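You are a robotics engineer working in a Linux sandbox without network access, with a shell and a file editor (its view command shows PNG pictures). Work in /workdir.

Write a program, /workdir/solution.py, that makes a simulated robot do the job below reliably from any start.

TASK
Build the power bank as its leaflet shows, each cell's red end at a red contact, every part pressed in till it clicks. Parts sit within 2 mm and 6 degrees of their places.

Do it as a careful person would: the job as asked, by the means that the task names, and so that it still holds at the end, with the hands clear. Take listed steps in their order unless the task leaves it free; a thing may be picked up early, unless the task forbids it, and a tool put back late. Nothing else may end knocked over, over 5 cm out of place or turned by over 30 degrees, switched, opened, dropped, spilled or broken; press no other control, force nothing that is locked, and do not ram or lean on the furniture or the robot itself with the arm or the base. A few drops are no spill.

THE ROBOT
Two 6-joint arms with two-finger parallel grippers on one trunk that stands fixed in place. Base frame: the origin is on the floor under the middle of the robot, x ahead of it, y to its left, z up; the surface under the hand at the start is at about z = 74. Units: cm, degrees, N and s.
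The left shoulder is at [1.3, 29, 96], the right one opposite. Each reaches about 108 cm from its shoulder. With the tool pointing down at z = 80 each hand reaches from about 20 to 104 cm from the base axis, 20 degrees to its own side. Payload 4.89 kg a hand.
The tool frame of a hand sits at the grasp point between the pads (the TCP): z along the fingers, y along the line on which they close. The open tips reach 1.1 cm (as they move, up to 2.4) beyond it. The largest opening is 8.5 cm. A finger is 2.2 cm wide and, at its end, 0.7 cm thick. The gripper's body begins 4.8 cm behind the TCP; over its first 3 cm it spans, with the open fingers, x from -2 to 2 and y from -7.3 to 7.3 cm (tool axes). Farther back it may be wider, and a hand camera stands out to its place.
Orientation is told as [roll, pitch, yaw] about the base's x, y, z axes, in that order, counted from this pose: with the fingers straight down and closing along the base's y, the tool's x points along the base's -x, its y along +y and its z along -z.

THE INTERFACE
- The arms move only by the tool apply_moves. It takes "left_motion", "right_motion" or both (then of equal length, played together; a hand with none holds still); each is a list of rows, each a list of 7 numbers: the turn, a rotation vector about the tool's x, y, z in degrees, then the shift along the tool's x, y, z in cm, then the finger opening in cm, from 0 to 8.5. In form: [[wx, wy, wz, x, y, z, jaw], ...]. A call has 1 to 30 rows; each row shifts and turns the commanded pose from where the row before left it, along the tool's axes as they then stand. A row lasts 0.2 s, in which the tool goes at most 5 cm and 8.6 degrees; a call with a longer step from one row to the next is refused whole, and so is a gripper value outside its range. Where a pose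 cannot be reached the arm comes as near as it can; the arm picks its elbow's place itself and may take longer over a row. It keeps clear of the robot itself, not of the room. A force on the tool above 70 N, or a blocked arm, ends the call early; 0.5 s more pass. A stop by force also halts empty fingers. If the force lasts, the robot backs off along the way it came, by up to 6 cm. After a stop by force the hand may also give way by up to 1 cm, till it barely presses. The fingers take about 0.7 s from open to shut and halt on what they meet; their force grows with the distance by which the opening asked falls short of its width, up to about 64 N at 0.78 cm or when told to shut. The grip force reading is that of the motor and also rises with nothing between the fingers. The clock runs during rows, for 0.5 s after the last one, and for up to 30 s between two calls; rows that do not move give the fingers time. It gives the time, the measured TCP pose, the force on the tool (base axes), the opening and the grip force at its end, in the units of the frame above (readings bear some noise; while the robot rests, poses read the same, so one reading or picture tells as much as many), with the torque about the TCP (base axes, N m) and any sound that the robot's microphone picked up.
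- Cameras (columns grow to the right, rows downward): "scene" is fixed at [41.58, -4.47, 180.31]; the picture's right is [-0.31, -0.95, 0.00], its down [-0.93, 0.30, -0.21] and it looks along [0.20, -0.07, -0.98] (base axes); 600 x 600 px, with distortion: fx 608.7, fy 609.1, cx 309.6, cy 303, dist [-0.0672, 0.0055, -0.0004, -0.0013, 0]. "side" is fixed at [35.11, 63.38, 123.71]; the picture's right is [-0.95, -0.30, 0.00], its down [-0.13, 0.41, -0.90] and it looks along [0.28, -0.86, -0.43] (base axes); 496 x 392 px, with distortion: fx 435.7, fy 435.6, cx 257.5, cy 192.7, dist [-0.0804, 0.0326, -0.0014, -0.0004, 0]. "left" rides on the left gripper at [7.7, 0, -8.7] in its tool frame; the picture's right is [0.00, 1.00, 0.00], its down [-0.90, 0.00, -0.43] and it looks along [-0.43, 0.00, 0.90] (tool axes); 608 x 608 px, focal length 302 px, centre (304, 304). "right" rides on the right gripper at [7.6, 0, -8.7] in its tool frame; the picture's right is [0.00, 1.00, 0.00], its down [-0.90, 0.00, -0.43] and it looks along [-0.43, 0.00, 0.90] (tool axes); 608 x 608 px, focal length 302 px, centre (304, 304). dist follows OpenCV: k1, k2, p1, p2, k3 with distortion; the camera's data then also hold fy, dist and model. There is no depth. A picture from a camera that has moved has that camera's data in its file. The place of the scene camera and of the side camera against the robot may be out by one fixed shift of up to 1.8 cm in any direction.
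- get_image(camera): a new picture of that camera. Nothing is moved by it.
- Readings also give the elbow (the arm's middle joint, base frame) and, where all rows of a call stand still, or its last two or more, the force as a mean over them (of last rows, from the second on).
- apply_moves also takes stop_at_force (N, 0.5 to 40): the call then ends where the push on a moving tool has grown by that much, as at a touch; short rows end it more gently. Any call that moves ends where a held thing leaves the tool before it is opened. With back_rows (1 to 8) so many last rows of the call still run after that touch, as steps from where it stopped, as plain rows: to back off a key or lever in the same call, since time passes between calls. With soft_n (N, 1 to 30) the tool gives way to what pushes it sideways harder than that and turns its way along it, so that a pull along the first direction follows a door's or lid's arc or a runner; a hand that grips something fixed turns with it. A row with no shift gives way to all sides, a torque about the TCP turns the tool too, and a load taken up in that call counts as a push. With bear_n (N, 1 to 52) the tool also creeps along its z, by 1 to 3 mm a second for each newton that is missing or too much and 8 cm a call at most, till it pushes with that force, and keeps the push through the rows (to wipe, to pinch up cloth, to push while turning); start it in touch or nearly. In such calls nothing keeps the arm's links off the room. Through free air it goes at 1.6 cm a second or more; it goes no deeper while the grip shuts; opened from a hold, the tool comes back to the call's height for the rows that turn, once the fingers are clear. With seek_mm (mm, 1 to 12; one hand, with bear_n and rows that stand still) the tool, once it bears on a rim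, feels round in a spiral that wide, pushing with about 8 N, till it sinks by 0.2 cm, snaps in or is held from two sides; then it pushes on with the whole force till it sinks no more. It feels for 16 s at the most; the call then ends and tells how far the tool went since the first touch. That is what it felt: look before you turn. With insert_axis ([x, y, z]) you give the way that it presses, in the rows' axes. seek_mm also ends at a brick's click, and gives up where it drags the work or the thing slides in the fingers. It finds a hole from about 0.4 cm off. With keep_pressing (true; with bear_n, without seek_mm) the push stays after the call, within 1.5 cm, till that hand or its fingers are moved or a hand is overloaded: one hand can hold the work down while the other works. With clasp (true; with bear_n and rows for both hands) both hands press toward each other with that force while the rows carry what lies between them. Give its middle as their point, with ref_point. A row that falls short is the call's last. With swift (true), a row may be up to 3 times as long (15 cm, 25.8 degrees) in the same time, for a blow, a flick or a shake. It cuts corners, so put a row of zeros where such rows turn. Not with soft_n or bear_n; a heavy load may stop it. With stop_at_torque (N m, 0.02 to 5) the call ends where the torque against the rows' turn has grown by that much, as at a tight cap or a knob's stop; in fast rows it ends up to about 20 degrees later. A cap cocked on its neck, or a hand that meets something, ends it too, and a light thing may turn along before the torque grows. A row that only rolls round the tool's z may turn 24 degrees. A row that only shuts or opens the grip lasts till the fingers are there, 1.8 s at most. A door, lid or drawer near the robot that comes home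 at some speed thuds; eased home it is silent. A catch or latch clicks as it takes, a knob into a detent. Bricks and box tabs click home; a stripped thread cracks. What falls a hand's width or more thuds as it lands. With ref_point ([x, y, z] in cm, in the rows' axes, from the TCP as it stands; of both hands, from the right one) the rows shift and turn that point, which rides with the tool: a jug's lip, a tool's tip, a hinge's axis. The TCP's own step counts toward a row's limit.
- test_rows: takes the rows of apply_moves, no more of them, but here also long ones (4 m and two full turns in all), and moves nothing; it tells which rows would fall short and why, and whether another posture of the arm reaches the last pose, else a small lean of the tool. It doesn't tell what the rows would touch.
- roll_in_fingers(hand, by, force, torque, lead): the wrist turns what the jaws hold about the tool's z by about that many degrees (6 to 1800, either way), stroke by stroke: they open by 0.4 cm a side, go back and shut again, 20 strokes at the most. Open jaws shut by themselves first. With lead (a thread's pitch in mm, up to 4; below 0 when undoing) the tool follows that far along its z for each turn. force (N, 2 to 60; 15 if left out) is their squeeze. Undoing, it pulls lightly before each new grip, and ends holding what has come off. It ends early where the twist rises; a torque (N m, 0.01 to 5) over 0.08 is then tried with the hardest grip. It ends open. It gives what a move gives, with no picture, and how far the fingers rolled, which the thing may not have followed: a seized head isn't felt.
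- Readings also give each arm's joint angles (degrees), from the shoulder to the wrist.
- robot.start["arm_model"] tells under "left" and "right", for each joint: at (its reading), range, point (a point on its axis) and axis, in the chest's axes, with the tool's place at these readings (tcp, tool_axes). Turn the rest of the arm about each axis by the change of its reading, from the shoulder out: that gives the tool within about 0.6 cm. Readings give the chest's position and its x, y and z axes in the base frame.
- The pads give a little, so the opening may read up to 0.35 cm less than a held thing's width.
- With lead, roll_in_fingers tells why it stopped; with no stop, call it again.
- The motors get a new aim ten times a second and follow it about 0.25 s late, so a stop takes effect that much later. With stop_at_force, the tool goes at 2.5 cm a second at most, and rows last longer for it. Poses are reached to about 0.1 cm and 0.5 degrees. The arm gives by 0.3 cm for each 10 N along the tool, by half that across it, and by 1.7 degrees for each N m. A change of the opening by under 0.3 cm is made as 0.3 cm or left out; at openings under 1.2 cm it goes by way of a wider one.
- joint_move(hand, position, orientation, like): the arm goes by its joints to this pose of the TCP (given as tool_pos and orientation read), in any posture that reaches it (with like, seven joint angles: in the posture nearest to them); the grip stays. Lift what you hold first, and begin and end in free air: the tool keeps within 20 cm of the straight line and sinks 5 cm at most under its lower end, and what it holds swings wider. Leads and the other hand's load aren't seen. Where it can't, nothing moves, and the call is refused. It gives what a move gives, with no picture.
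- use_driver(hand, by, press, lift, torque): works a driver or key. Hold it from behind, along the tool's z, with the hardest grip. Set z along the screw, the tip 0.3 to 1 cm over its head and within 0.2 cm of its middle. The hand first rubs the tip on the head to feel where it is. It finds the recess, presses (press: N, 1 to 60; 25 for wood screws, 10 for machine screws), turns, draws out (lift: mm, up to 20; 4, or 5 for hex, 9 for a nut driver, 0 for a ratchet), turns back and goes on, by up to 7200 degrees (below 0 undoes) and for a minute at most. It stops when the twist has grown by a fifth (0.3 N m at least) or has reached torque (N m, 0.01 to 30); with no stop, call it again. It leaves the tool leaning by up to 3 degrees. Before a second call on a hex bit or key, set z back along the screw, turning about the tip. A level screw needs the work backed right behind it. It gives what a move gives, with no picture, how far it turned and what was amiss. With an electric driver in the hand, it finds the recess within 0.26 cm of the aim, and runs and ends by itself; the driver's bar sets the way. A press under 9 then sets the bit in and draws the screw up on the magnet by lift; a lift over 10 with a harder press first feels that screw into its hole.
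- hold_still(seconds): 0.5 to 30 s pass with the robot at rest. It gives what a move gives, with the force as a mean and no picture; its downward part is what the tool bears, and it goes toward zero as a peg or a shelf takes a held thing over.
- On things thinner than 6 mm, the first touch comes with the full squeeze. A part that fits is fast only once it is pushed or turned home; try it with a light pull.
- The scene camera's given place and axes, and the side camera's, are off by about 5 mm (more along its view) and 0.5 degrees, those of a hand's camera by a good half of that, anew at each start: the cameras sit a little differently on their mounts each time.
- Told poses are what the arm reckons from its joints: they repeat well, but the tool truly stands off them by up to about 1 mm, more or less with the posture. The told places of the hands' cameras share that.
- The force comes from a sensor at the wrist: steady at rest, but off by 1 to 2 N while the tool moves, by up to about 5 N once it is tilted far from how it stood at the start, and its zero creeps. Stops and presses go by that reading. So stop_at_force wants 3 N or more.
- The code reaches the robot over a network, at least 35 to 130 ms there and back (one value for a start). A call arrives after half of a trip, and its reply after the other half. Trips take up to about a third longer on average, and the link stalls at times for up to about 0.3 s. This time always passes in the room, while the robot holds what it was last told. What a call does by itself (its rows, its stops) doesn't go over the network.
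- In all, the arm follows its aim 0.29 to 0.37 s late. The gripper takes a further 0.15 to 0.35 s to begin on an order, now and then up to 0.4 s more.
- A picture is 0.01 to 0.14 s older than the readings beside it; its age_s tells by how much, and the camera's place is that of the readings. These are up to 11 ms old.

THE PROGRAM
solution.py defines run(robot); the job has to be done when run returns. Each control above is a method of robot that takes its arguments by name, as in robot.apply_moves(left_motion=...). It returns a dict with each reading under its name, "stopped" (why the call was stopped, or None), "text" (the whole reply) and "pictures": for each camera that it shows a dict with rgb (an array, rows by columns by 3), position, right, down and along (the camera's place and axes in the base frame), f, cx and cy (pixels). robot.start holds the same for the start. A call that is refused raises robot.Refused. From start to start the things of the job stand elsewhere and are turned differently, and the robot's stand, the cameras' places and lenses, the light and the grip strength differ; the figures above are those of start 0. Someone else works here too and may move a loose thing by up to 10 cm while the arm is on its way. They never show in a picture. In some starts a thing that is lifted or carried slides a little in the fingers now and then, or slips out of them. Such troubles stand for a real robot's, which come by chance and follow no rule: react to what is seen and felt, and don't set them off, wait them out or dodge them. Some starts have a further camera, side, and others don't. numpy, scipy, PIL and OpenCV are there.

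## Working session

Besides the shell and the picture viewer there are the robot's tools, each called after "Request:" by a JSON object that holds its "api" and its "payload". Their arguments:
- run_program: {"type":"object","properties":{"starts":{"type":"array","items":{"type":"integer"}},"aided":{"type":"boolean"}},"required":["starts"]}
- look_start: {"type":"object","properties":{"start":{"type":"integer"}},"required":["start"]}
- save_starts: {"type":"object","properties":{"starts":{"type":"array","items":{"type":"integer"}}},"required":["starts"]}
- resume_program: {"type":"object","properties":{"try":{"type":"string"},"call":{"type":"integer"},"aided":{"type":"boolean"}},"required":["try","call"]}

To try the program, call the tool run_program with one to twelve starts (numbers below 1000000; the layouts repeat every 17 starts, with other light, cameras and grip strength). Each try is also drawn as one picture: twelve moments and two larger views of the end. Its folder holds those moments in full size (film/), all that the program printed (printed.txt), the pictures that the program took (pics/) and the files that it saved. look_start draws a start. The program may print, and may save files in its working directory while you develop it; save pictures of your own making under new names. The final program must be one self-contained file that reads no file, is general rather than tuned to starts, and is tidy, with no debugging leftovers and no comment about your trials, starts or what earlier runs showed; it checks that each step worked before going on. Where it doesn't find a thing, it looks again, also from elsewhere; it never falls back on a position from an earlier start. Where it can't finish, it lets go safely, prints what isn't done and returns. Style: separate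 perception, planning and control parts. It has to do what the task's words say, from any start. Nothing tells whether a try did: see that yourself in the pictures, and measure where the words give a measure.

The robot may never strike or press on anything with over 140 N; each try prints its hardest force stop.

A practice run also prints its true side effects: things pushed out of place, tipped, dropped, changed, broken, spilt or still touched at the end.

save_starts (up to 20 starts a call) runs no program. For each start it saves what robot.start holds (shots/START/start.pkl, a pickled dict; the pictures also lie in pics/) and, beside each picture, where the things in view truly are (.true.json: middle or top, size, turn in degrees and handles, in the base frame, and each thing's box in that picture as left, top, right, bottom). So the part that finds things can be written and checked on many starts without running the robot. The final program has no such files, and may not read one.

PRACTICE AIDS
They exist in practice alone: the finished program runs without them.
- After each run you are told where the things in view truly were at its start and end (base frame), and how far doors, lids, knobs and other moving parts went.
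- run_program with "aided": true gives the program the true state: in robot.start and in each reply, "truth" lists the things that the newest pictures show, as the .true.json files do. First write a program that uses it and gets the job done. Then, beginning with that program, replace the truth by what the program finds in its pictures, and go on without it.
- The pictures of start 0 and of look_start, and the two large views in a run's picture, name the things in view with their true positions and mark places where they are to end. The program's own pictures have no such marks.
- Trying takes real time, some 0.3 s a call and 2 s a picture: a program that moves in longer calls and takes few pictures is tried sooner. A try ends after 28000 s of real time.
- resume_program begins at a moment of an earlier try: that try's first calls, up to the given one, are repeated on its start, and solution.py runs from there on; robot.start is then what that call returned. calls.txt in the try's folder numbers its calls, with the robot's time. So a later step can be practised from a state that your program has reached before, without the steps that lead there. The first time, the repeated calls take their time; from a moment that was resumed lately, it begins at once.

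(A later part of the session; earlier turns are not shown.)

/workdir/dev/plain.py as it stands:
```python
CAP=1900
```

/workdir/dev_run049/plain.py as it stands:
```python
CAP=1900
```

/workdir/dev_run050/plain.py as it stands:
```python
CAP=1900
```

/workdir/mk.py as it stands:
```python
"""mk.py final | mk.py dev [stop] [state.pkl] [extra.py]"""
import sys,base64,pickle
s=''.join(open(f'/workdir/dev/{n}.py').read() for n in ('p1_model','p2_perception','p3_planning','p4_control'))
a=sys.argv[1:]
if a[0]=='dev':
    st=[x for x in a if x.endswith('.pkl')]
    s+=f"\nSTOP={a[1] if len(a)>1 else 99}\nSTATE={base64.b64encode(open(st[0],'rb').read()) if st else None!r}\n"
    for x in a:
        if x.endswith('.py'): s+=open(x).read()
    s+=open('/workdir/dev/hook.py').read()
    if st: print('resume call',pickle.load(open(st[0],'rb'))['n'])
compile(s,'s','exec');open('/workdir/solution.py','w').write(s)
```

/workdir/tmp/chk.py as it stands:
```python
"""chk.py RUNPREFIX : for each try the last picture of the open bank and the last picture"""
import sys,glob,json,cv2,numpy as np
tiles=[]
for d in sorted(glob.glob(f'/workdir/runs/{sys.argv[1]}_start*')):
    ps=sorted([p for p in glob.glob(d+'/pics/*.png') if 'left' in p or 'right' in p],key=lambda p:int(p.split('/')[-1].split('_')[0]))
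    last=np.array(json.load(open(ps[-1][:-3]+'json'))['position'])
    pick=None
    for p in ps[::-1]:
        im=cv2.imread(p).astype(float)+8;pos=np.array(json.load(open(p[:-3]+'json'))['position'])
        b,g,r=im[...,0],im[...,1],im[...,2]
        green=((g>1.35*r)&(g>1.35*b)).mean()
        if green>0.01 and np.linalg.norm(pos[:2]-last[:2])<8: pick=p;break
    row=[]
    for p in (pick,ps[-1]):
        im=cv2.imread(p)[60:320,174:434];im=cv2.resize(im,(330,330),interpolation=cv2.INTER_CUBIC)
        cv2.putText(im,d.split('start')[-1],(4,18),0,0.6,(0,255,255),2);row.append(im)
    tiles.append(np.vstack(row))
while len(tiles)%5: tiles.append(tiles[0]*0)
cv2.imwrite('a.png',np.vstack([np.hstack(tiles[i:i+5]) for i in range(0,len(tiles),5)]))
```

Request:
{"api": "run_program", "payload": {"starts": [200,201,202,203,204,205,206,207,208,209,210,211], "aided": false}}

```text
start 200: the program ran to its end; ended at 1086 s after 704 calls; force stops 0; side effects: none; picture: runs/050_start200/film.png
truly, at the start (base frame, cm): white bottom shell middle [44.3, 11.1, 74.7], turned -97.0 degrees; grey middle shell middle [43.7, -38.6, 75.2], turned -48.0 degrees; torch module middle [74.5, -7.3, 75.7], turned -98.0 degrees; green control board middle [77.3, -12.7, 75.8], turned -84.0 degrees; charge display middle [80.1, -7.3, 75.7], turned -80.0 degrees; red blade fuse middle [80.1, -17.7, 75.4], turned -90.0 degrees; red blade fuse middle [74.5, -17.7, 75.4], turned -90.0 degrees; teal top cover middle [77.7, -42.6, 74.6], turned 77.0 degrees; smoked window pane middle [80.1, -24.3, 75.4], turned -97.0 degrees; orange power button middle [62.4, -29.5, 74.6], turned 88.0 degrees; green lithium cell middle [62.5, 11.7, 75.4], turned -90.0 degrees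; green lithium cell middle [66.7, 11.7, 75.4], turned 90.0 degrees; green lithium cell middle [70.9, 11.7, 75.4], turned -90.0 degrees; green lithium cell middle [75.1, 11.7, 75.4], turned -90.0 degrees; green lithium cell middle [62.4, 0.4, 75.5], turned -75.0 degrees; green lithium cell middle [66.7, 2.3, 75.4], turned -90.0 degrees
truly, at the end (base frame, cm): white bottom shell middle [44.9, -2.0, 74.7], turned -92.0 degrees; grey middle shell middle [44.9, -2.0, 76.4], turned -92.0 degrees; torch module middle [44.7, -9.3, 74.7], turned -92.0 degrees; green control board middle [44.7, -9.5, 76.9], turned -92.0 degrees; charge display middle [44.1, -9.5, 77.6], turned -91.0 degrees; teal top cover middle [44.9, -2.0, 78.0], turned -92.0 degrees; smoked window pane middle [44.1, -9.5, 78.6], turned -91.0 degrees; orange power button middle [46.2, -9.5, 78.6], turned 125.0 degrees; green lithium cell middle [44.0, 3.7, 75.1], turned -92.0 degrees; green lithium cell middle [43.8, -3.4, 77.2], turned -92.0 degrees; green lithium cell middle [46.2, 3.7, 75.2], turned -92.0 degrees; green lithium cell middle [44.0, 3.7, 77.3], turned -92.0 degrees; green lithium cell middle [43.8, -3.4, 75.2], turned -92.0 degrees; green lithium cell middle [46.0, -3.4, 75.2], turned -92.0 degrees; green lithium cell middle [46.0, -3.4, 77.3], turned -93.0 degrees; green lithium cell middle [46.2, 3.7, 77.3], turned -92.0 degrees
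Setback: the right arm stopped: stopped in row 3 (right hand): the held thing left the tool; the commanded pose is now the measured one
Setback: the right arm stopped: stopped in row 3 (right hand): the held thing left the tool; the commanded pose is now the measured one
The power bank is built; every part clicked in.

start 201: the program ran to its end; ended at 1000 s after 683 calls; force stops 0; side effects: none; picture: runs/050_start201/film.png
truly, at the start (base frame, cm): white bottom shell middle [56.2, -14.9, 74.7], turned 175.0 degrees; grey middle shell middle [59.7, -45.2, 75.2], turned -144.0 degrees; torch module middle [80.6, -9.2, 75.7], turned -95.0 degrees; green control board middle [83.7, -14.5, 75.8], turned -81.0 degrees; charge display middle [86.2, -8.9, 75.7], turned -77.0 degrees; red blade fuse middle [86.8, -19.3, 75.4], turned -87.0 degrees; red blade fuse middle [81.2, -19.6, 75.4], turned -87.0 degrees; teal top cover middle [83.2, -43.3, 74.6], turned 64.0 degrees; smoked window pane middle [87.1, -25.9, 75.4], turned -94.0 degrees; orange power button middle [71.9, -16.0, 74.6], turned -126.0 degrees; green lithium cell middle [69.7, 10.8, 75.4], turned 176.0 degrees; green lithium cell middle [65.5, 18.9, 74.9], turned -172.0 degrees; green lithium cell middle [79.3, 11.6, 75.4], turned 11.0 degrees; green lithium cell middle [88.4, 8.8, 74.9], turned 76.0 degrees; green lithium cell middle [65.5, -0.3, 75.4], turned -97.0 degrees; green lithium cell middle [71.7, 2.3, 75.4], turned -90.0 degrees
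truly, at the end (base frame, cm): white bottom shell middle [44.4, -9.9, 74.7], turned -88.0 degrees; grey middle shell middle [44.4, -9.9, 76.4], turned -88.0 degrees; torch module middle [44.7, -17.2, 74.7], turned -88.0 degrees; green control board middle [44.7, -17.4, 76.9], turned -88.0 degrees; charge display middle [44.1, -17.4, 77.6], turned -88.0 degrees; teal top cover middle [44.4, -9.9, 78.0], turned -88.0 degrees; smoked window pane middle [44.1, -17.4, 78.6], turned -88.0 degrees; orange power button middle [46.2, -17.3, 78.6], turned -148.0 degrees; green lithium cell middle [45.3, -4.2, 75.2], turned -89.0 degrees; green lithium cell middle [43.1, -4.2, 75.2], turned -88.0 degrees; green lithium cell middle [43.1, -4.2, 77.3], turned -88.0 degrees; green lithium cell middle [45.3, -4.2, 77.3], turned -88.0 degrees; green lithium cell middle [43.3, -11.3, 75.2], turned -88.0 degrees; green lithium cell middle [45.6, -11.3, 75.2], turned -88.0 degrees; green lithium cell middle [43.4, -11.3, 77.2], turned -88.0 degrees; green lithium cell middle [45.6, -11.3, 77.3], turned -88.0 degrees
Setback: the cell lies aslant in its bay
Setback: the right arm stopped: stopped in row 8 (right hand): the held thing left the tool; the commanded pose is now the measured one
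The power bank is built; every part clicked in.

start 202: the program ran to its end; ended at 995 s after 716 calls; force stops 0; side effects: none; picture: runs/050_start202/film.png
truly, at the start (base frame, cm): white bottom shell middle [59.2, -22.4, 74.7], turned -21.0 degrees; grey middle shell middle [49.8, -46.7, 75.2], turned -84.0 degrees; torch module middle [74.5, -17.3, 75.7], turned -98.0 degrees; green control board middle [77.3, -22.7, 75.8], turned -84.0 degrees; charge display middle [80.1, -17.3, 75.7], turned -80.0 degrees; red blade fuse middle [80.1, -27.7, 75.4], turned -90.0 degrees; red blade fuse middle [74.5, -27.7, 75.4], turned -90.0 degrees; teal top cover middle [63.7, -54.6, 74.6], turned -78.0 degrees; smoked window pane middle [80.1, -34.3, 75.4], turned -97.0 degrees; orange power button middle [82.8, -10.8, 74.6], turned -76.0 degrees; green lithium cell middle [59.3, 2.0, 75.4], turned 0.0 degrees; green lithium cell middle [66.7, 1.7, 75.4], turned 90.0 degrees; green lithium cell middle [70.9, 1.7, 75.4], turned -90.0 degrees; green lithium cell middle [83.2, 3.8, 74.9], turned 148.0 degrees; green lithium cell middle [62.5, -7.7, 75.4], turned 90.0 degrees; green lithium cell middle [66.7, -7.7, 75.4], turned -90.0 degrees
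truly, at the end (base frame, cm): white bottom shell middle [45.9, -3.7, 74.7], turned -88.0 degrees; grey middle shell middle [45.9, -3.7, 76.4], turned -88.0 degrees; torch module middle [46.1, -11.0, 74.7], turned -89.0 degrees; green control board middle [46.1, -11.1, 76.9], turned -88.0 degrees; charge display middle [45.5, -11.2, 77.6], turned -88.0 degrees; teal top cover middle [45.9, -3.7, 77.9], turned -88.0 degrees; smoked window pane middle [45.5, -11.2, 78.6], turned -88.0 degrees; orange power button middle [47.6, -11.1, 78.6], turned -44.0 degrees; green lithium cell middle [44.8, -5.1, 75.2], turned -88.0 degrees; green lithium cell middle [44.8, -5.1, 77.3], turned -89.0 degrees; green lithium cell middle [46.8, 2.0, 75.2], turned -88.0 degrees; green lithium cell middle [46.8, 2.0, 77.2], turned -88.0 degrees; green lithium cell middle [44.6, 2.0, 75.2], turned -89.0 degrees; green lithium cell middle [47.0, -5.0, 75.2], turned -88.0 degrees; green lithium cell middle [47.0, -5.0, 77.2], turned -88.0 degrees; green lithium cell middle [44.6, 2.0, 77.3], turned -88.0 degrees
Setback: the right arm stopped: stopped in row 6 (right hand): the held thing left the tool; the commanded pose is now the measured one
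Setback: the right arm stopped: stopped in row 18 (right hand): the held thing left the tool; the commanded pose is now the measured one
Setback: the top cover does not enter its seat
Setback: the top cover does not enter its seat
Setback: the top cover does not enter its seat
The power bank is built; every part clicked in.

start 203: the program ran to its end; ended at 734 s after 573 calls; force stops 0; side effects: none; picture: runs/050_start203/film.png
truly, at the start (base frame, cm): white bottom shell middle [49.9, -23.0, 74.7], turned 163.0 degrees; grey middle shell middle [55.5, -40.6, 75.2], turned -86.0 degrees; torch module middle [70.0, -17.9, 75.7], turned -104.0 degrees; green control board middle [72.2, -23.6, 75.8], turned -90.0 degrees; charge display middle [75.6, -18.6, 75.7], turned -86.0 degrees; red blade fuse middle [74.4, -28.9, 75.4], turned -96.0 degrees; red blade fuse middle [68.9, -28.3, 75.4], turned -96.0 degrees; teal top cover middle [71.0, -52.1, 74.6], turned -9.0 degrees; smoked window pane middle [73.7, -35.5, 75.4], turned -103.0 degrees; orange power button middle [44.2, -44.8, 74.6], turned -22.0 degrees; green lithium cell middle [48.6, 14.1, 74.9], turned 16.0 degrees; green lithium cell middle [61.7, 6.7, 75.4], turned 90.0 degrees; green lithium cell middle [65.9, 6.7, 75.4], turned -90.0 degrees; green lithium cell middle [79.8, 9.9, 74.9], turned -108.0 degrees; green lithium cell middle [57.5, -2.7, 75.4], turned 90.0 degrees; green lithium cell middle [61.7, -2.7, 75.4], turned -90.0 degrees
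truly, at the end (base frame, cm): white bottom shell middle [44.8, -10.2, 74.7], turned -90.0 degrees; grey middle shell middle [44.8, -10.2, 76.4], turned -90.0 degrees; torch module middle [44.9, -17.5, 74.7], turned -90.0 degrees; green control board middle [44.9, -17.7, 76.9], turned -90.0 degrees; charge display middle [44.3, -17.7, 77.6], turned -90.0 degrees; teal top cover middle [44.8, -10.2, 78.0], turned -90.0 degrees; smoked window pane middle [44.3, -17.7, 78.6], turned -90.0 degrees; orange power button middle [46.4, -17.7, 78.6], turned 11.0 degrees; green lithium cell middle [43.7, -4.6, 75.2], turned -89.0 degrees; green lithium cell middle [46.0, -11.6, 77.3], turned -90.0 degrees; green lithium cell middle [45.9, -4.5, 75.2], turned -90.0 degrees; green lithium cell middle [45.9, -4.5, 77.3], turned -90.0 degrees; green lithium cell middle [43.7, -11.7, 75.2], turned -90.0 degrees; green lithium cell middle [46.0, -11.6, 75.2], turned -90.0 degrees; green lithium cell middle [43.7, -11.7, 77.3], turned -90.0 degrees; green lithium cell middle [43.7, -4.6, 77.3], turned -89.0 degrees
The power bank is built; every part clicked in.

start 204: the program ran to its end; ended at 793 s after 584 calls; force stops 0; side effects: none; picture: runs/050_start204/film.png
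truly, at the start (base frame, cm): white bottom shell middle [50.9, -24.0, 74.7], turned 169.0 degrees; grey middle shell middle [59.6, -43.4, 75.2], turned 94.0 degrees; torch module middle [76.2, -12.6, 75.7], turned -96.0 degrees; green control board middle [79.3, -17.9, 75.8], turned -82.0 degrees; charge display middle [81.8, -12.4, 75.7], turned -78.0 degrees; red blade fuse middle [82.3, -22.8, 75.4], turned -88.0 degrees; red blade fuse middle [76.7, -23.0, 75.4], turned -88.0 degrees; teal top cover middle [75.8, -47.6, 74.6], turned 69.0 degrees; smoked window pane middle [82.5, -29.4, 75.4], turned -95.0 degrees; orange power button middle [76.1, -4.4, 74.6], turned -1.0 degrees; green lithium cell middle [54.3, -2.1, 74.9], turned -118.0 degrees; green lithium cell middle [72.3, 16.5, 75.4], turned 84.0 degrees; green lithium cell middle [76.5, 16.1, 75.4], turned -96.0 degrees; green lithium cell middle [80.7, 15.7, 75.4], turned -96.0 degrees; green lithium cell middle [60.1, -8.5, 74.9], turned -105.0 degrees; green lithium cell middle [71.3, 7.2, 75.4], turned -96.0 degrees
truly, at the end (base frame, cm): white bottom shell middle [42.0, -9.9, 74.7], turned -91.0 degrees; grey middle shell middle [42.0, -9.9, 76.4], turned -91.0 degrees; torch module middle [41.9, -17.2, 74.7], turned -91.0 degrees; green control board middle [41.9, -17.3, 76.9], turned -91.0 degrees; charge display middle [41.3, -17.3, 77.6], turned -91.0 degrees; teal top cover middle [42.0, -9.9, 78.0], turned -91.0 degrees; smoked window pane middle [41.3, -17.3, 78.6], turned -91.0 degrees; orange power button middle [43.4, -17.3, 78.6], turned 4.0 degrees; green lithium cell middle [40.9, -11.2, 75.2], turned -91.0 degrees; green lithium cell middle [43.1, -11.3, 77.3], turned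 -91.0 degrees; green lithium cell middle [41.0, -4.1, 77.3], turned -90.0 degrees; green lithium cell middle [43.2, -4.2, 77.3], turned -90.0 degrees; green lithium cell middle [43.1, -11.3, 75.2], turned -91.0 degrees; green lithium cell middle [41.0, -4.1, 75.2], turned -90.0 degrees; green lithium cell middle [40.9, -11.2, 77.3], turned -90.0 degrees; green lithium cell middle [43.2, -4.2, 75.1], turned -90.0 degrees
The power bank is built; every part clicked in.

start 205: the program ran to its end; ended at 831 s after 618 calls; force stops 0; side effects: none; picture: runs/050_start205/film.png
truly, at the start (base frame, cm): white bottom shell middle [65.4, -24.6, 74.7], turned -96.0 degrees; grey middle shell middle [47.6, -29.1, 75.2], turned -20.0 degrees; torch module middle [74.6, -8.3, 75.7], turned -98.0 degrees; green control board middle [77.4, -13.7, 75.8], turned -84.0 degrees; charge display middle [80.2, -8.3, 75.7], turned -80.0 degrees; red blade fuse middle [80.2, -18.7, 75.4], turned -90.0 degrees; red blade fuse middle [74.6, -18.7, 75.4], turned -90.0 degrees; teal top cover middle [75.4, -45.3, 74.6], turned -105.0 degrees; smoked window pane middle [80.1, -25.3, 75.4], turned -97.0 degrees; orange power button middle [55.5, -9.4, 74.6], turned 68.0 degrees; green lithium cell middle [43.9, 10.4, 74.9], turned 18.0 degrees; green lithium cell middle [67.0, 21.6, 74.9], turned -41.0 degrees; green lithium cell middle [70.9, 11.7, 75.4], turned -90.0 degrees; green lithium cell middle [75.1, 11.7, 75.4], turned -90.0 degrees; green lithium cell middle [54.3, 9.5, 74.9], turned -15.0 degrees; green lithium cell middle [66.7, 2.3, 75.4], turned -90.0 degrees
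truly, at the end (base frame, cm): white bottom shell middle [44.9, -10.1, 74.7], turned -91.0 degrees; grey middle shell middle [44.9, -10.1, 76.4], turned -91.0 degrees; torch module middle [44.8, -17.4, 74.7], turned -91.0 degrees; green control board middle [44.8, -17.5, 76.9], turned -90.0 degrees; charge display middle [44.2, -17.5, 77.6], turned -91.0 degrees; teal top cover middle [44.9, -10.1, 77.9], turned -91.0 degrees; smoked window pane middle [44.2, -17.5, 78.6], turned -91.0 degrees; orange power button middle [46.3, -17.5, 78.6], turned 84.0 degrees; green lithium cell middle [43.8, -11.4, 75.2], turned -91.0 degrees; green lithium cell middle [43.9, -4.3, 77.3], turned -91.0 degrees; green lithium cell middle [46.1, -4.4, 75.2], turned -91.0 degrees; green lithium cell middle [46.0, -11.5, 77.3], turned -91.0 degrees; green lithium cell middle [43.9, -4.3, 75.2], turned -91.0 degrees; green lithium cell middle [46.0, -11.5, 75.2], turned -91.0 degrees; green lithium cell middle [43.8, -11.4, 77.3], turned -91.0 degrees; green lithium cell middle [46.1, -4.4, 77.2], turned -91.0 degrees
Setback: the left arm stopped: stopped in row 10 (left hand): the held thing left the tool; the commanded pose is now the measured one
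The power bank is built; every part clicked in.

start 206: the program ran to its end; ended at 776 s after 597 calls; force stops 0; side effects: none; picture: runs/050_start206/film.png
truly, at the start (base frame, cm): white bottom shell middle [58.7, -12.6, 74.7], turned 138.0 degrees; grey middle shell middle [50.9, -36.8, 75.2], turned -145.0 degrees; torch module middle [79.5, -7.3, 75.7], turned -98.0 degrees; green control board middle [82.3, -12.7, 75.8], turned -84.0 degrees; charge display middle [85.1, -7.3, 75.7], turned -80.0 degrees; red blade fuse middle [85.1, -17.7, 75.4], turned -90.0 degrees; red blade fuse middle [79.5, -17.7, 75.4], turned -90.0 degrees; teal top cover middle [75.2, -41.1, 74.6], turned 76.0 degrees; smoked window pane middle [85.1, -24.3, 75.4], turned -97.0 degrees; orange power button middle [72.6, -16.1, 74.6], turned 127.0 degrees; green lithium cell middle [50.3, 7.4, 74.9], turned -45.0 degrees; green lithium cell middle [71.7, 11.7, 75.4], turned 90.0 degrees; green lithium cell middle [72.6, 21.0, 74.9], turned 14.0 degrees; green lithium cell middle [80.1, 11.7, 75.4], turned -90.0 degrees; green lithium cell middle [57.7, -1.8, 74.9], turned -1.0 degrees; green lithium cell middle [71.7, 2.3, 75.4], turned -90.0 degrees
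truly, at the end (base frame, cm): white bottom shell middle [40.8, -3.9, 74.7], turned -90.0 degrees; grey middle shell middle [40.8, -3.9, 76.4], turned -90.0 degrees; torch module middle [40.9, -11.2, 74.7], turned -90.0 degrees; green control board middle [40.9, -11.4, 76.9], turned -90.0 degrees; charge display middle [40.3, -11.4, 77.6], turned -89.0 degrees; red blade fuse middle [41.8, -9.4, 77.2], turned -89.0 degrees; red blade fuse middle [40.0, -9.4, 77.2], turned -90.0 degrees; teal top cover middle [40.8, -3.9, 78.0], turned -90.0 degrees; smoked window pane middle [40.3, -11.4, 78.6], turned -90.0 degrees; orange power button middle [42.4, -11.4, 78.6], turned -119.0 degrees; green lithium cell middle [39.7, -5.3, 75.2], turned -90.0 degrees; green lithium cell middle [41.9, 1.8, 75.2], turned -90.0 degrees; green lithium cell middle [39.7, 1.8, 77.3], turned -90.0 degrees; green lithium cell middle [41.9, 1.8, 77.3], turned -89.0 degrees; green lithium cell middle [42.0, -5.3, 75.2], turned -89.0 degrees; green lithium cell middle [39.7, 1.8, 75.2], turned -89.0 degrees
The power bank is built; every part clicked in.

start 207: the program ran to its end; ended at 1079 s after 769 calls; force stops 0; side effects: none; picture: runs/050_start207/film.png
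truly, at the start (base frame, cm): white bottom shell middle [54.3, -17.2, 74.7], turned 55.0 degrees; grey middle shell middle [49.2, -39.1, 75.2], turned 46.0 degrees; torch module middle [69.5, -7.3, 75.7], turned -98.0 degrees; green control board middle [72.3, -12.7, 75.8], turned -84.0 degrees; charge display middle [75.1, -7.3, 75.7], turned -80.0 degrees; red blade fuse middle [75.1, -17.7, 75.4], turned -90.0 degrees; red blade fuse middle [69.5, -17.7, 75.4], turned -90.0 degrees; teal top cover middle [76.2, -40.3, 74.6], turned -95.0 degrees; smoked window pane middle [75.1, -24.3, 75.4], turned -97.0 degrees; orange power button middle [48.6, -3.8, 74.6], turned -50.0 degrees; green lithium cell middle [40.2, 0.6, 74.9], turned -88.0 degrees; green lithium cell middle [62.1, 19.9, 74.9], turned -139.0 degrees; green lithium cell middle [65.9, 11.7, 75.4], turned -90.0 degrees; green lithium cell middle [82.7, 15.3, 74.9], turned 2.0 degrees; green lithium cell middle [57.5, 2.3, 75.4], turned 90.0 degrees; green lithium cell middle [61.7, 2.3, 75.4], turned -90.0 degrees
truly, at the end (base frame, cm): white bottom shell middle [57.1, -16.0, 74.7], turned -90.0 degrees; grey middle shell middle [57.1, -16.0, 76.4], turned -90.0 degrees; torch module middle [57.1, -23.3, 74.7], turned -90.0 degrees; green control board middle [57.1, -23.4, 76.9], turned -89.0 degrees; charge display middle [56.5, -23.4, 77.6], turned -90.0 degrees; teal top cover middle [57.1, -16.0, 78.0], turned -90.0 degrees; smoked window pane middle [56.5, -23.4, 78.6], turned -90.0 degrees; orange power button middle [58.6, -23.4, 78.6], turned -33.0 degrees; green lithium cell middle [55.9, -10.3, 75.2], turned -89.0 degrees; green lithium cell middle [55.9, -10.3, 77.3], turned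 -90.0 degrees; green lithium cell middle [58.2, -17.4, 77.2], turned -90.0 degrees; green lithium cell middle [58.1, -10.3, 77.3], turned -90.0 degrees; green lithium cell middle [56.0, -17.4, 75.2], turned -90.0 degrees; green lithium cell middle [58.2, -17.4, 75.2], turned -89.0 degrees; green lithium cell middle [56.0, -17.4, 77.3], turned -90.0 degrees; green lithium cell middle [58.1, -10.3, 75.2], turned -90.0 degrees
Setback: the top cover has not clicked in
Setback: the top cover has not clicked in
The power bank is built; every part clicked in.

start 208: the program ran to its end; ended at 955 s after 679 calls; force stops 0; side effects: none; picture: runs/050_start208/film.png
truly, at the start (base frame, cm): white bottom shell middle [58.5, -13.2, 74.7], turned -13.0 degrees; grey middle shell middle [43.0, -18.7, 75.2], turned 100.0 degrees; torch module middle [73.4, -9.4, 75.7], turned -98.0 degrees; green control board middle [76.2, -14.8, 75.8], turned -84.0 degrees; charge display middle [79.0, -9.4, 75.7], turned -80.0 degrees; red blade fuse middle [79.0, -19.8, 75.4], turned -90.0 degrees; red blade fuse middle [73.4, -19.8, 75.4], turned -90.0 degrees; teal top cover middle [69.2, -49.8, 74.6], turned -16.0 degrees; smoked window pane middle [79.0, -26.4, 75.4], turned -97.0 degrees; orange power button middle [66.6, -27.1, 74.6], turned -59.0 degrees; green lithium cell middle [53.6, 11.2, 74.9], turned 96.0 degrees; green lithium cell middle [66.7, 11.7, 75.4], turned 90.0 degrees; green lithium cell middle [63.7, 18.7, 74.9], turned 20.0 degrees; green lithium cell middle [80.0, 11.3, 75.2], turned -164.0 degrees; green lithium cell middle [49.7, -3.0, 74.9], turned 141.0 degrees; green lithium cell middle [66.7, 0.6, 75.4], turned 93.0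 degrees
truly, at the end (base frame, cm): white bottom shell middle [60.3, -20.7, 74.7], turned -14.0 degrees; grey middle shell middle [60.3, -20.7, 76.4], turned -14.0 degrees; torch module middle [67.4, -22.4, 74.7], turned -14.0 degrees; green control board middle [67.5, -22.5, 76.9], turned -13.0 degrees; charge display middle [67.4, -23.1, 77.6], turned -14.0 degrees; red blade fuse middle [65.4, -22.9, 77.2], turned -14.0 degrees; teal top cover middle [60.3, -20.7, 78.0], turned -14.0 degrees; smoked window pane middle [67.4, -23.1, 78.6], turned -14.0 degrees; orange power button middle [67.9, -21.1, 78.6], turned 35.0 degrees; green lithium cell middle [61.4, -22.1, 77.3], turned -14.0 degrees; green lithium cell middle [61.9, -20.0, 77.3], turned -14.0 degrees; green lithium cell middle [54.5, -20.4, 77.3], turned -15.0 degrees; green lithium cell middle [55.0, -18.2, 77.2], turned -14.0 degrees; green lithium cell middle [54.5, -20.4, 75.2], turned -14.0 degrees; green lithium cell middle [61.4, -22.1, 75.2], turned -14.0 degrees; green lithium cell middle [61.9, -20.0, 75.2], turned -15.0 degrees
Setback: the views of the bottom shell disagree
Setback: the left arm stopped: stopped in row 16 (left hand): the held thing left the tool; the commanded pose is now the measured one
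The power bank is built; every part clicked in.

start 209: the program ran to its end; ended at 819 s after 591 calls; force stops 0; side effects: none; picture: runs/050_start209/film.png
truly, at the start (base frame, cm): white bottom shell middle [63.1, -20.4, 74.7], turned 180.0 degrees; grey middle shell middle [64.7, -32.2, 75.2], turned -8.0 degrees; torch module middle [79.5, -12.3, 75.7], turned -98.0 degrees; green control board middle [82.3, -17.7, 75.8], turned -84.0 degrees; charge display middle [85.1, -12.3, 75.7], turned -80.0 degrees; red blade fuse middle [85.1, -22.7, 75.4], turned -90.0 degrees; red blade fuse middle [79.5, -22.7, 75.4], turned -90.0 degrees; teal top cover middle [78.7, -47.1, 74.6], turned -100.0 degrees; smoked window pane middle [85.1, -29.3, 75.4], turned -97.0 degrees; orange power button middle [75.1, -21.9, 74.6], turned 36.0 degrees; green lithium cell middle [53.3, -10.2, 74.9], turned -75.0 degrees; green lithium cell middle [69.4, 6.5, 75.4], turned -13.0 degrees; green lithium cell middle [75.9, 6.7, 75.4], turned -90.0 degrees; green lithium cell middle [80.1, 6.7, 75.4], turned -90.0 degrees; green lithium cell middle [67.5, -2.7, 75.4], turned 90.0 degrees; green lithium cell middle [67.1, -11.9, 74.9], turned -37.0 degrees
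truly, at the end (base frame, cm): white bottom shell middle [40.1, -10.0, 74.7], turned -90.0 degrees; grey middle shell middle [40.1, -10.0, 76.4], turned -90.0 degrees; torch module middle [40.1, -17.3, 74.7], turned -90.0 degrees; green control board middle [40.1, -17.4, 76.9], turned -90.0 degrees; charge display middle [39.5, -17.4, 77.6], turned -90.0 degrees; red blade fuse middle [41.1, -15.4, 77.2], turned -90.0 degrees; red blade fuse middle [39.3, -15.5, 77.2], turned -90.0 degrees; teal top cover middle [40.1, -10.0, 78.0], turned -90.0 degrees; smoked window pane middle [39.5, -17.4, 78.6], turned -90.0 degrees; orange power button middle [41.6, -17.4, 78.6], turned 23.0 degrees; green lithium cell middle [39.0, -11.4, 75.2], turned -89.0 degrees; green lithium cell middle [41.2, -4.2, 75.2], turned -90.0 degrees; green lithium cell middle [39.0, -11.4, 77.3], turned -90.0 degrees; green lithium cell middle [39.0, -4.3, 77.3], turned -90.0 degrees; green lithium cell middle [39.0, -4.3, 75.1], turned -90.0 degrees; green lithium cell middle [41.2, -11.3, 75.2], turned -91.0 degrees
Setback: the right arm stopped: stopped in row 5 (right hand): the held thing left the tool; the commanded pose is now the measured one
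The power bank is built; every part clicked in.

start 210: the program ran to its end; ended at 1030 s after 691 calls; force stops 0; side effects: none; picture: runs/050_start210/film.png
truly, at the start (base frame, cm): white bottom shell middle [50.2, -25.3, 74.7], turned -26.0 degrees; grey middle shell middle [42.1, -40.1, 75.2], turned -8.0 degrees; torch module middle [69.5, -17.3, 75.7], turned -98.0 degrees; green control board middle [72.3, -22.7, 75.8], turned -84.0 degrees; charge display middle [75.1, -17.3, 75.7], turned -80.0 degrees; red blade fuse middle [75.1, -27.7, 75.4], turned -90.0 degrees; red blade fuse middle [69.5, -27.7, 75.4], turned -90.0 degrees; teal top cover middle [64.5, -54.9, 74.6], turned -100.0 degrees; smoked window pane middle [75.1, -34.3, 75.4], turned -97.0 degrees; orange power button middle [56.1, -11.0, 75.1], turned -81.0 degrees; green lithium cell middle [42.0, 4.2, 74.9], turned 51.0 degrees; green lithium cell middle [56.9, 9.8, 74.9], turned -51.0 degrees; green lithium cell middle [65.9, 1.7, 75.4], turned -90.0 degrees; green lithium cell middle [80.3, 4.9, 74.9], turned 70.0 degrees; green lithium cell middle [48.0, -10.9, 74.9], turned 129.0 degrees; green lithium cell middle [61.7, -7.7, 75.4], turned -90.0 degrees
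truly, at the end (base frame, cm): white bottom shell middle [37.9, -14.4, 74.7], turned -90.0 degrees; grey middle shell middle [37.9, -14.4, 76.4], turned -90.0 degrees; torch module middle [37.9, -21.7, 74.7], turned -90.0 degrees; green control board middle [37.9, -21.9, 76.9], turned -90.0 degrees; charge display middle [37.3, -21.9, 77.6], turned -90.0 degrees; teal top cover middle [37.9, -14.4, 78.0], turned -90.0 degrees; smoked window pane middle [37.3, -21.9, 78.6], turned -90.0 degrees; orange power button middle [39.4, -21.9, 78.6], turned 107.0 degrees; green lithium cell middle [39.0, -15.8, 75.2], turned -90.0 degrees; green lithium cell middle [39.1, -8.7, 75.2], turned -90.0 degrees; green lithium cell middle [36.8, -15.8, 77.3], turned -91.0 degrees; green lithium cell middle [39.1, -8.7, 77.3], turned -90.0 degrees; green lithium cell middle [36.8, -15.8, 75.2], turned -90.0 degrees; green lithium cell middle [36.8, -8.7, 75.1], turned -90.0 degrees; green lithium cell middle [39.0, -15.8, 77.3], turned -90.0 degrees; green lithium cell middle [36.8, -8.7, 77.3], turned -90.0 degrees
Setback: the left arm stopped: stopped in row 12 (left hand): the held thing left the tool; the commanded pose is now the measured one
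Setback: the right arm stopped: stopped in row 3 (right hand): the held thing left the tool; the commanded pose is now the measured one
Setback: the cell lies aslant in its bay
The power bank is built; every part clicked in.

start 211: the program ran to its end; ended at 853 s after 611 calls; force stops 0; side effects: none; picture: runs/050_start211/film.png
truly, at the start (base frame, cm): white bottom shell middle [50.4, -8.1, 74.7], turned 93.0 degrees; grey middle shell middle [62.8, -33.5, 75.2], turned 116.0 degrees; torch module middle [74.5, -7.3, 75.7], turned -98.0 degrees; green control board middle [77.3, -12.7, 75.8], turned -84.0 degrees; charge display middle [80.1, -7.3, 75.7], turned -80.0 degrees; red blade fuse middle [80.1, -17.7, 75.4], turned -90.0 degrees; red blade fuse middle [74.5, -17.7, 75.4], turned -90.0 degrees; teal top cover middle [77.9, -44.8, 74.6], turned -120.0 degrees; smoked window pane middle [80.1, -24.3, 75.4], turned -97.0 degrees; orange power button middle [42.1, -20.9, 74.6], turned 111.0 degrees; green lithium cell middle [57.1, 9.9, 75.2], turned -27.0 degrees; green lithium cell middle [67.8, 20.6, 74.9], turned -153.0 degrees; green lithium cell middle [70.9, 11.7, 75.4], turned -90.0 degrees; green lithium cell middle [79.8, 20.0, 74.9], turned -159.0 degrees; green lithium cell middle [61.0, 3.1, 75.4], turned 3.0 degrees; green lithium cell middle [66.7, 2.3, 75.4], turned -90.0 degrees
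truly, at the end (base frame, cm): white bottom shell middle [44.0, -5.9, 74.7], turned -89.0 degrees; grey middle shell middle [44.0, -5.9, 76.4], turned -89.0 degrees; torch module middle [44.1, -13.2, 74.7], turned -89.0 degrees; green control board middle [44.1, -13.3, 76.9], turned -88.0 degrees; charge display middle [43.5, -13.4, 77.6], turned -89.0 degrees; teal top cover middle [44.0, -5.9, 78.0], turned -89.0 degrees; smoked window pane middle [43.5, -13.3, 78.6], turned -88.0 degrees; orange power button middle [45.6, -13.3, 78.6], turned -81.0 degrees; green lithium cell middle [45.1, -7.2, 75.1], turned -90.0 degrees; green lithium cell middle [45.1, -7.2, 77.3], turned -89.0 degrees; green lithium cell middle [45.0, -0.1, 75.2], turned -89.0 degrees; green lithium cell middle [45.0, -0.1, 77.3], turned -89.0 degrees; green lithium cell middle [42.9, -7.3, 75.1], turned -88.0 degrees; green lithium cell middle [42.7, -0.2, 75.2], turned -89.0 degrees; green lithium cell middle [42.9, -7.3, 77.2], turned -89.0 degrees; green lithium cell middle [42.7, -0.2, 77.3], turned -89.0 degrees
Setback: the left arm stopped: stopped in row 11 (left hand): the held thing left the tool; the commanded pose is now the measured one
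Setback: the left arm stopped: stopped in row 3 (left hand): the held thing left the tool; the commanded pose is now the measured one
The power bank is built; every part clicked in.
```

```bash
cd /workdir/tmp; python3 chk.py 050; ls ../runs/050_start207; head -5 ../runs/050_start207/calls.txt; cat ../runs/050_start207/printed.txt | cut -c1-300
```

```text
calls.txt
film
film.png
pics
printed.txt
solution.py
1 1.9 s apply_moves
2 2.0 s get_image
3 4.2 s apply_moves
4 4.3 s get_image
5 5.9 s apply_moves
Setback: the top cover has not clicked in
Setback: the top cover has not clicked in
The power bank is built; every part clicked in.
```

View /workdir/tmp/a.png

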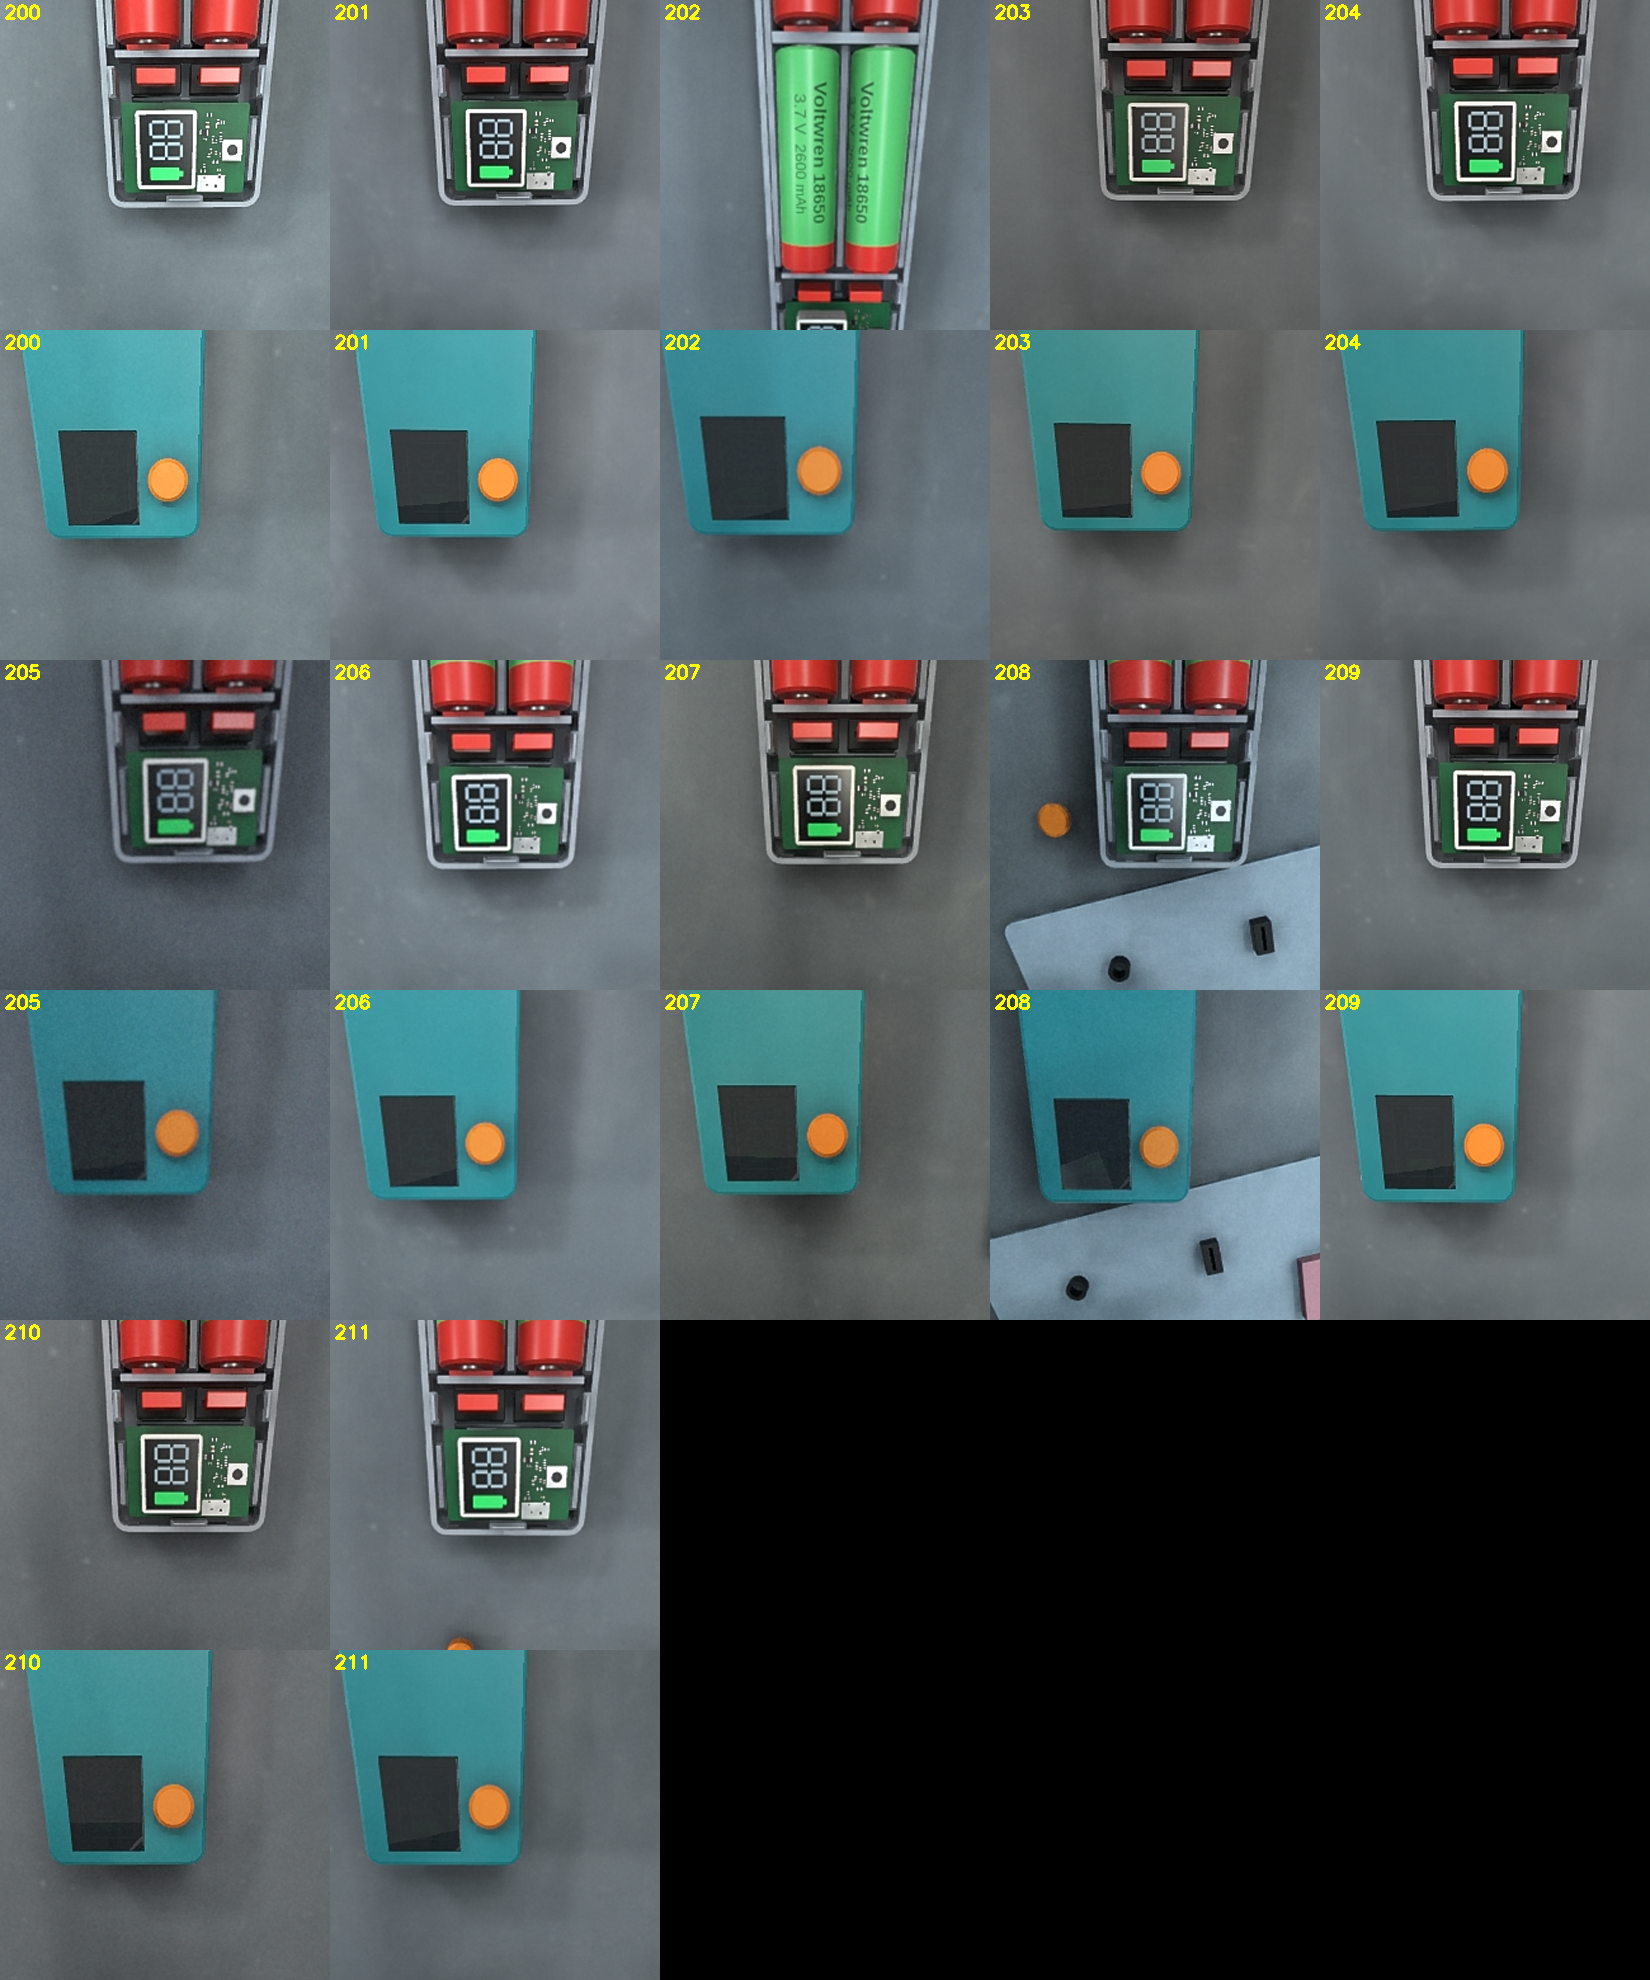

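```bash
cd /workdir; python3 mk.py dev 99 dev/plain.py; cat tmp/ctx.sh; cat tmp/sv.py; cat tmp/ev2.py
```

```text
#!/bin/bash
# ctx.sh run from to
awk -v a=$2 -v b=$3 '{n=substr($1,2)+0; if(n>=a&&n<=b) print}' /workdir/runs/$1/log.txt | sed -e 's/, /,/g' -e 's/  */ /g' | cut -c1-${4:-170}
"""sv.py RUN:N[,N] ... : crops of the views of a find around the true place of the part"""
from lv import *
NM={'white bottom shell':'white bottom','grey middle shell':'grey middle','cell':'lithium','torch module':'torch','control board':'control','fuse':'fuse','display':'charge','top cover':'top cover','window pane':'pane','power button':'button'}
ims=[];half=float(os.environ.get('H',3));size=int(os.environ.get('S',250))
for a in sys.argv[1:]:
    R,ns=a.split(':')
    for n in ns.split(','):
        fs=sorted(int(re.findall(r'find(\d+)',x)[-1]) for x in glob.glob(f'../runs/{R}/find*.pkl'));n=min(fs,key=lambda k:abs(k-int(n)))
        d=pickle.load(open(f'../runs/{R}/find{n}.pkl','rb'));vs=[LV(R,k) for k in d['views']]
        c=[t for v in vs for t in v.truth if NM[d['part']] in t['name']]
        t=min(c,key=lambda t:np.linalg.norm(np.array(t['centre'])-d['near'])) if c else dict(centre=d['near'],tilt=None,yaw=None)
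        print(R,n,d['part'],np.round(t['centre'],2),t['tilt'],t['yaw'])
        ims+=[crop(v,np.array(t['centre']),half,size)[0] for v in vs]+[np.zeros((size,size,3),np.uint8)]*(3-len(vs))
sheet(ims,6)
"""ev2.py run [from to] : compact events"""
import re,sys,glob
lo,hi=(int(sys.argv[2]),int(sys.argv[3])) if len(sys.argv)>3 else (0,9999)
mx=int(sys.argv[4]) if len(sys.argv)>4 else 25
for d in sorted(glob.glob(f'/workdir/runs/{sys.argv[1]}*')):
    print('==',d[14:]);steps=[];cur=None;first=True
    for l in open(d+'/log.txt'):
        m=re.match(r'\[(\d+)\] (.*)',l)
        if not m: continue
        n=int(m[1]);t=m[2].strip()
        if t.startswith('====='): cur=[n,t[6:].split(' t=')[0],[]];steps.append(cur);continue
        if not lo<=n<=hi: continue
        e=None
        if t.startswith('INJECT'): e='INJ'
        elif t.startswith('FIND'):
            m=re.search(r'\ds (\S+) \[(.*?)\] t(\d+) err \[(.*?)\] (\S+) tilt (\d+)',t)
            if m:
                err=sum(float(x)**2 for x in m[4].split())**.5
                e=f"F{float(m[1]):.1f}({','.join(m[2].split())})t{m[3]}/{m[6]}e{err:.1f}"
            else: e='F-' if not re.search(r'\ds \S',t) else 'F?'+t.split('s ',1)[1][:28]
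            if cur[2] and cur[2][-1][1].startswith('F') and n-cur[2][-1][0]<8 and not cur[2][-1][1].startswith('F-'): cur[2].pop()
        elif t.startswith('SEIZE white') and cur[1][0].isdigit(): e='SHIFT'+t.split()[4].split(',')[0]
        elif t.startswith('ASIDE'): e='aside'+t.split()[-1]
        elif t.startswith('SLIDE'): e=('topple' if t.split()[1]=='2' else 'slide')+(','.join(t.split('True')[1].split()) if 'True' in t else '-')
        elif t.startswith('survey'):
            if not first: e='survey'
            first=False
        elif t.startswith('PRINT'):
            t=t[6:].replace('Setback: ','')
            if 'injected' in t or 'is built' in t: continue
            e='SLIP' if 'left the tool' in t else '"'+re.sub(r'\b(the|The) ','',t)[:52]+'"'
        if e: cur[2].append((n,e))
    for k,(n,name,ev) in enumerate(steps):
        if ev:
            end=steps[k+1][0] if k+1<len(steps) else -1
            print(f' {name} [{n}-{end}]:',' '.join(f'{n}:{e}' if not e.startswith('F') or i<3 else e for i,(n,e) in enumerate(ev[:mx])),f'...+{len(ev)-mx}' if len(ev)>mx else '')
```

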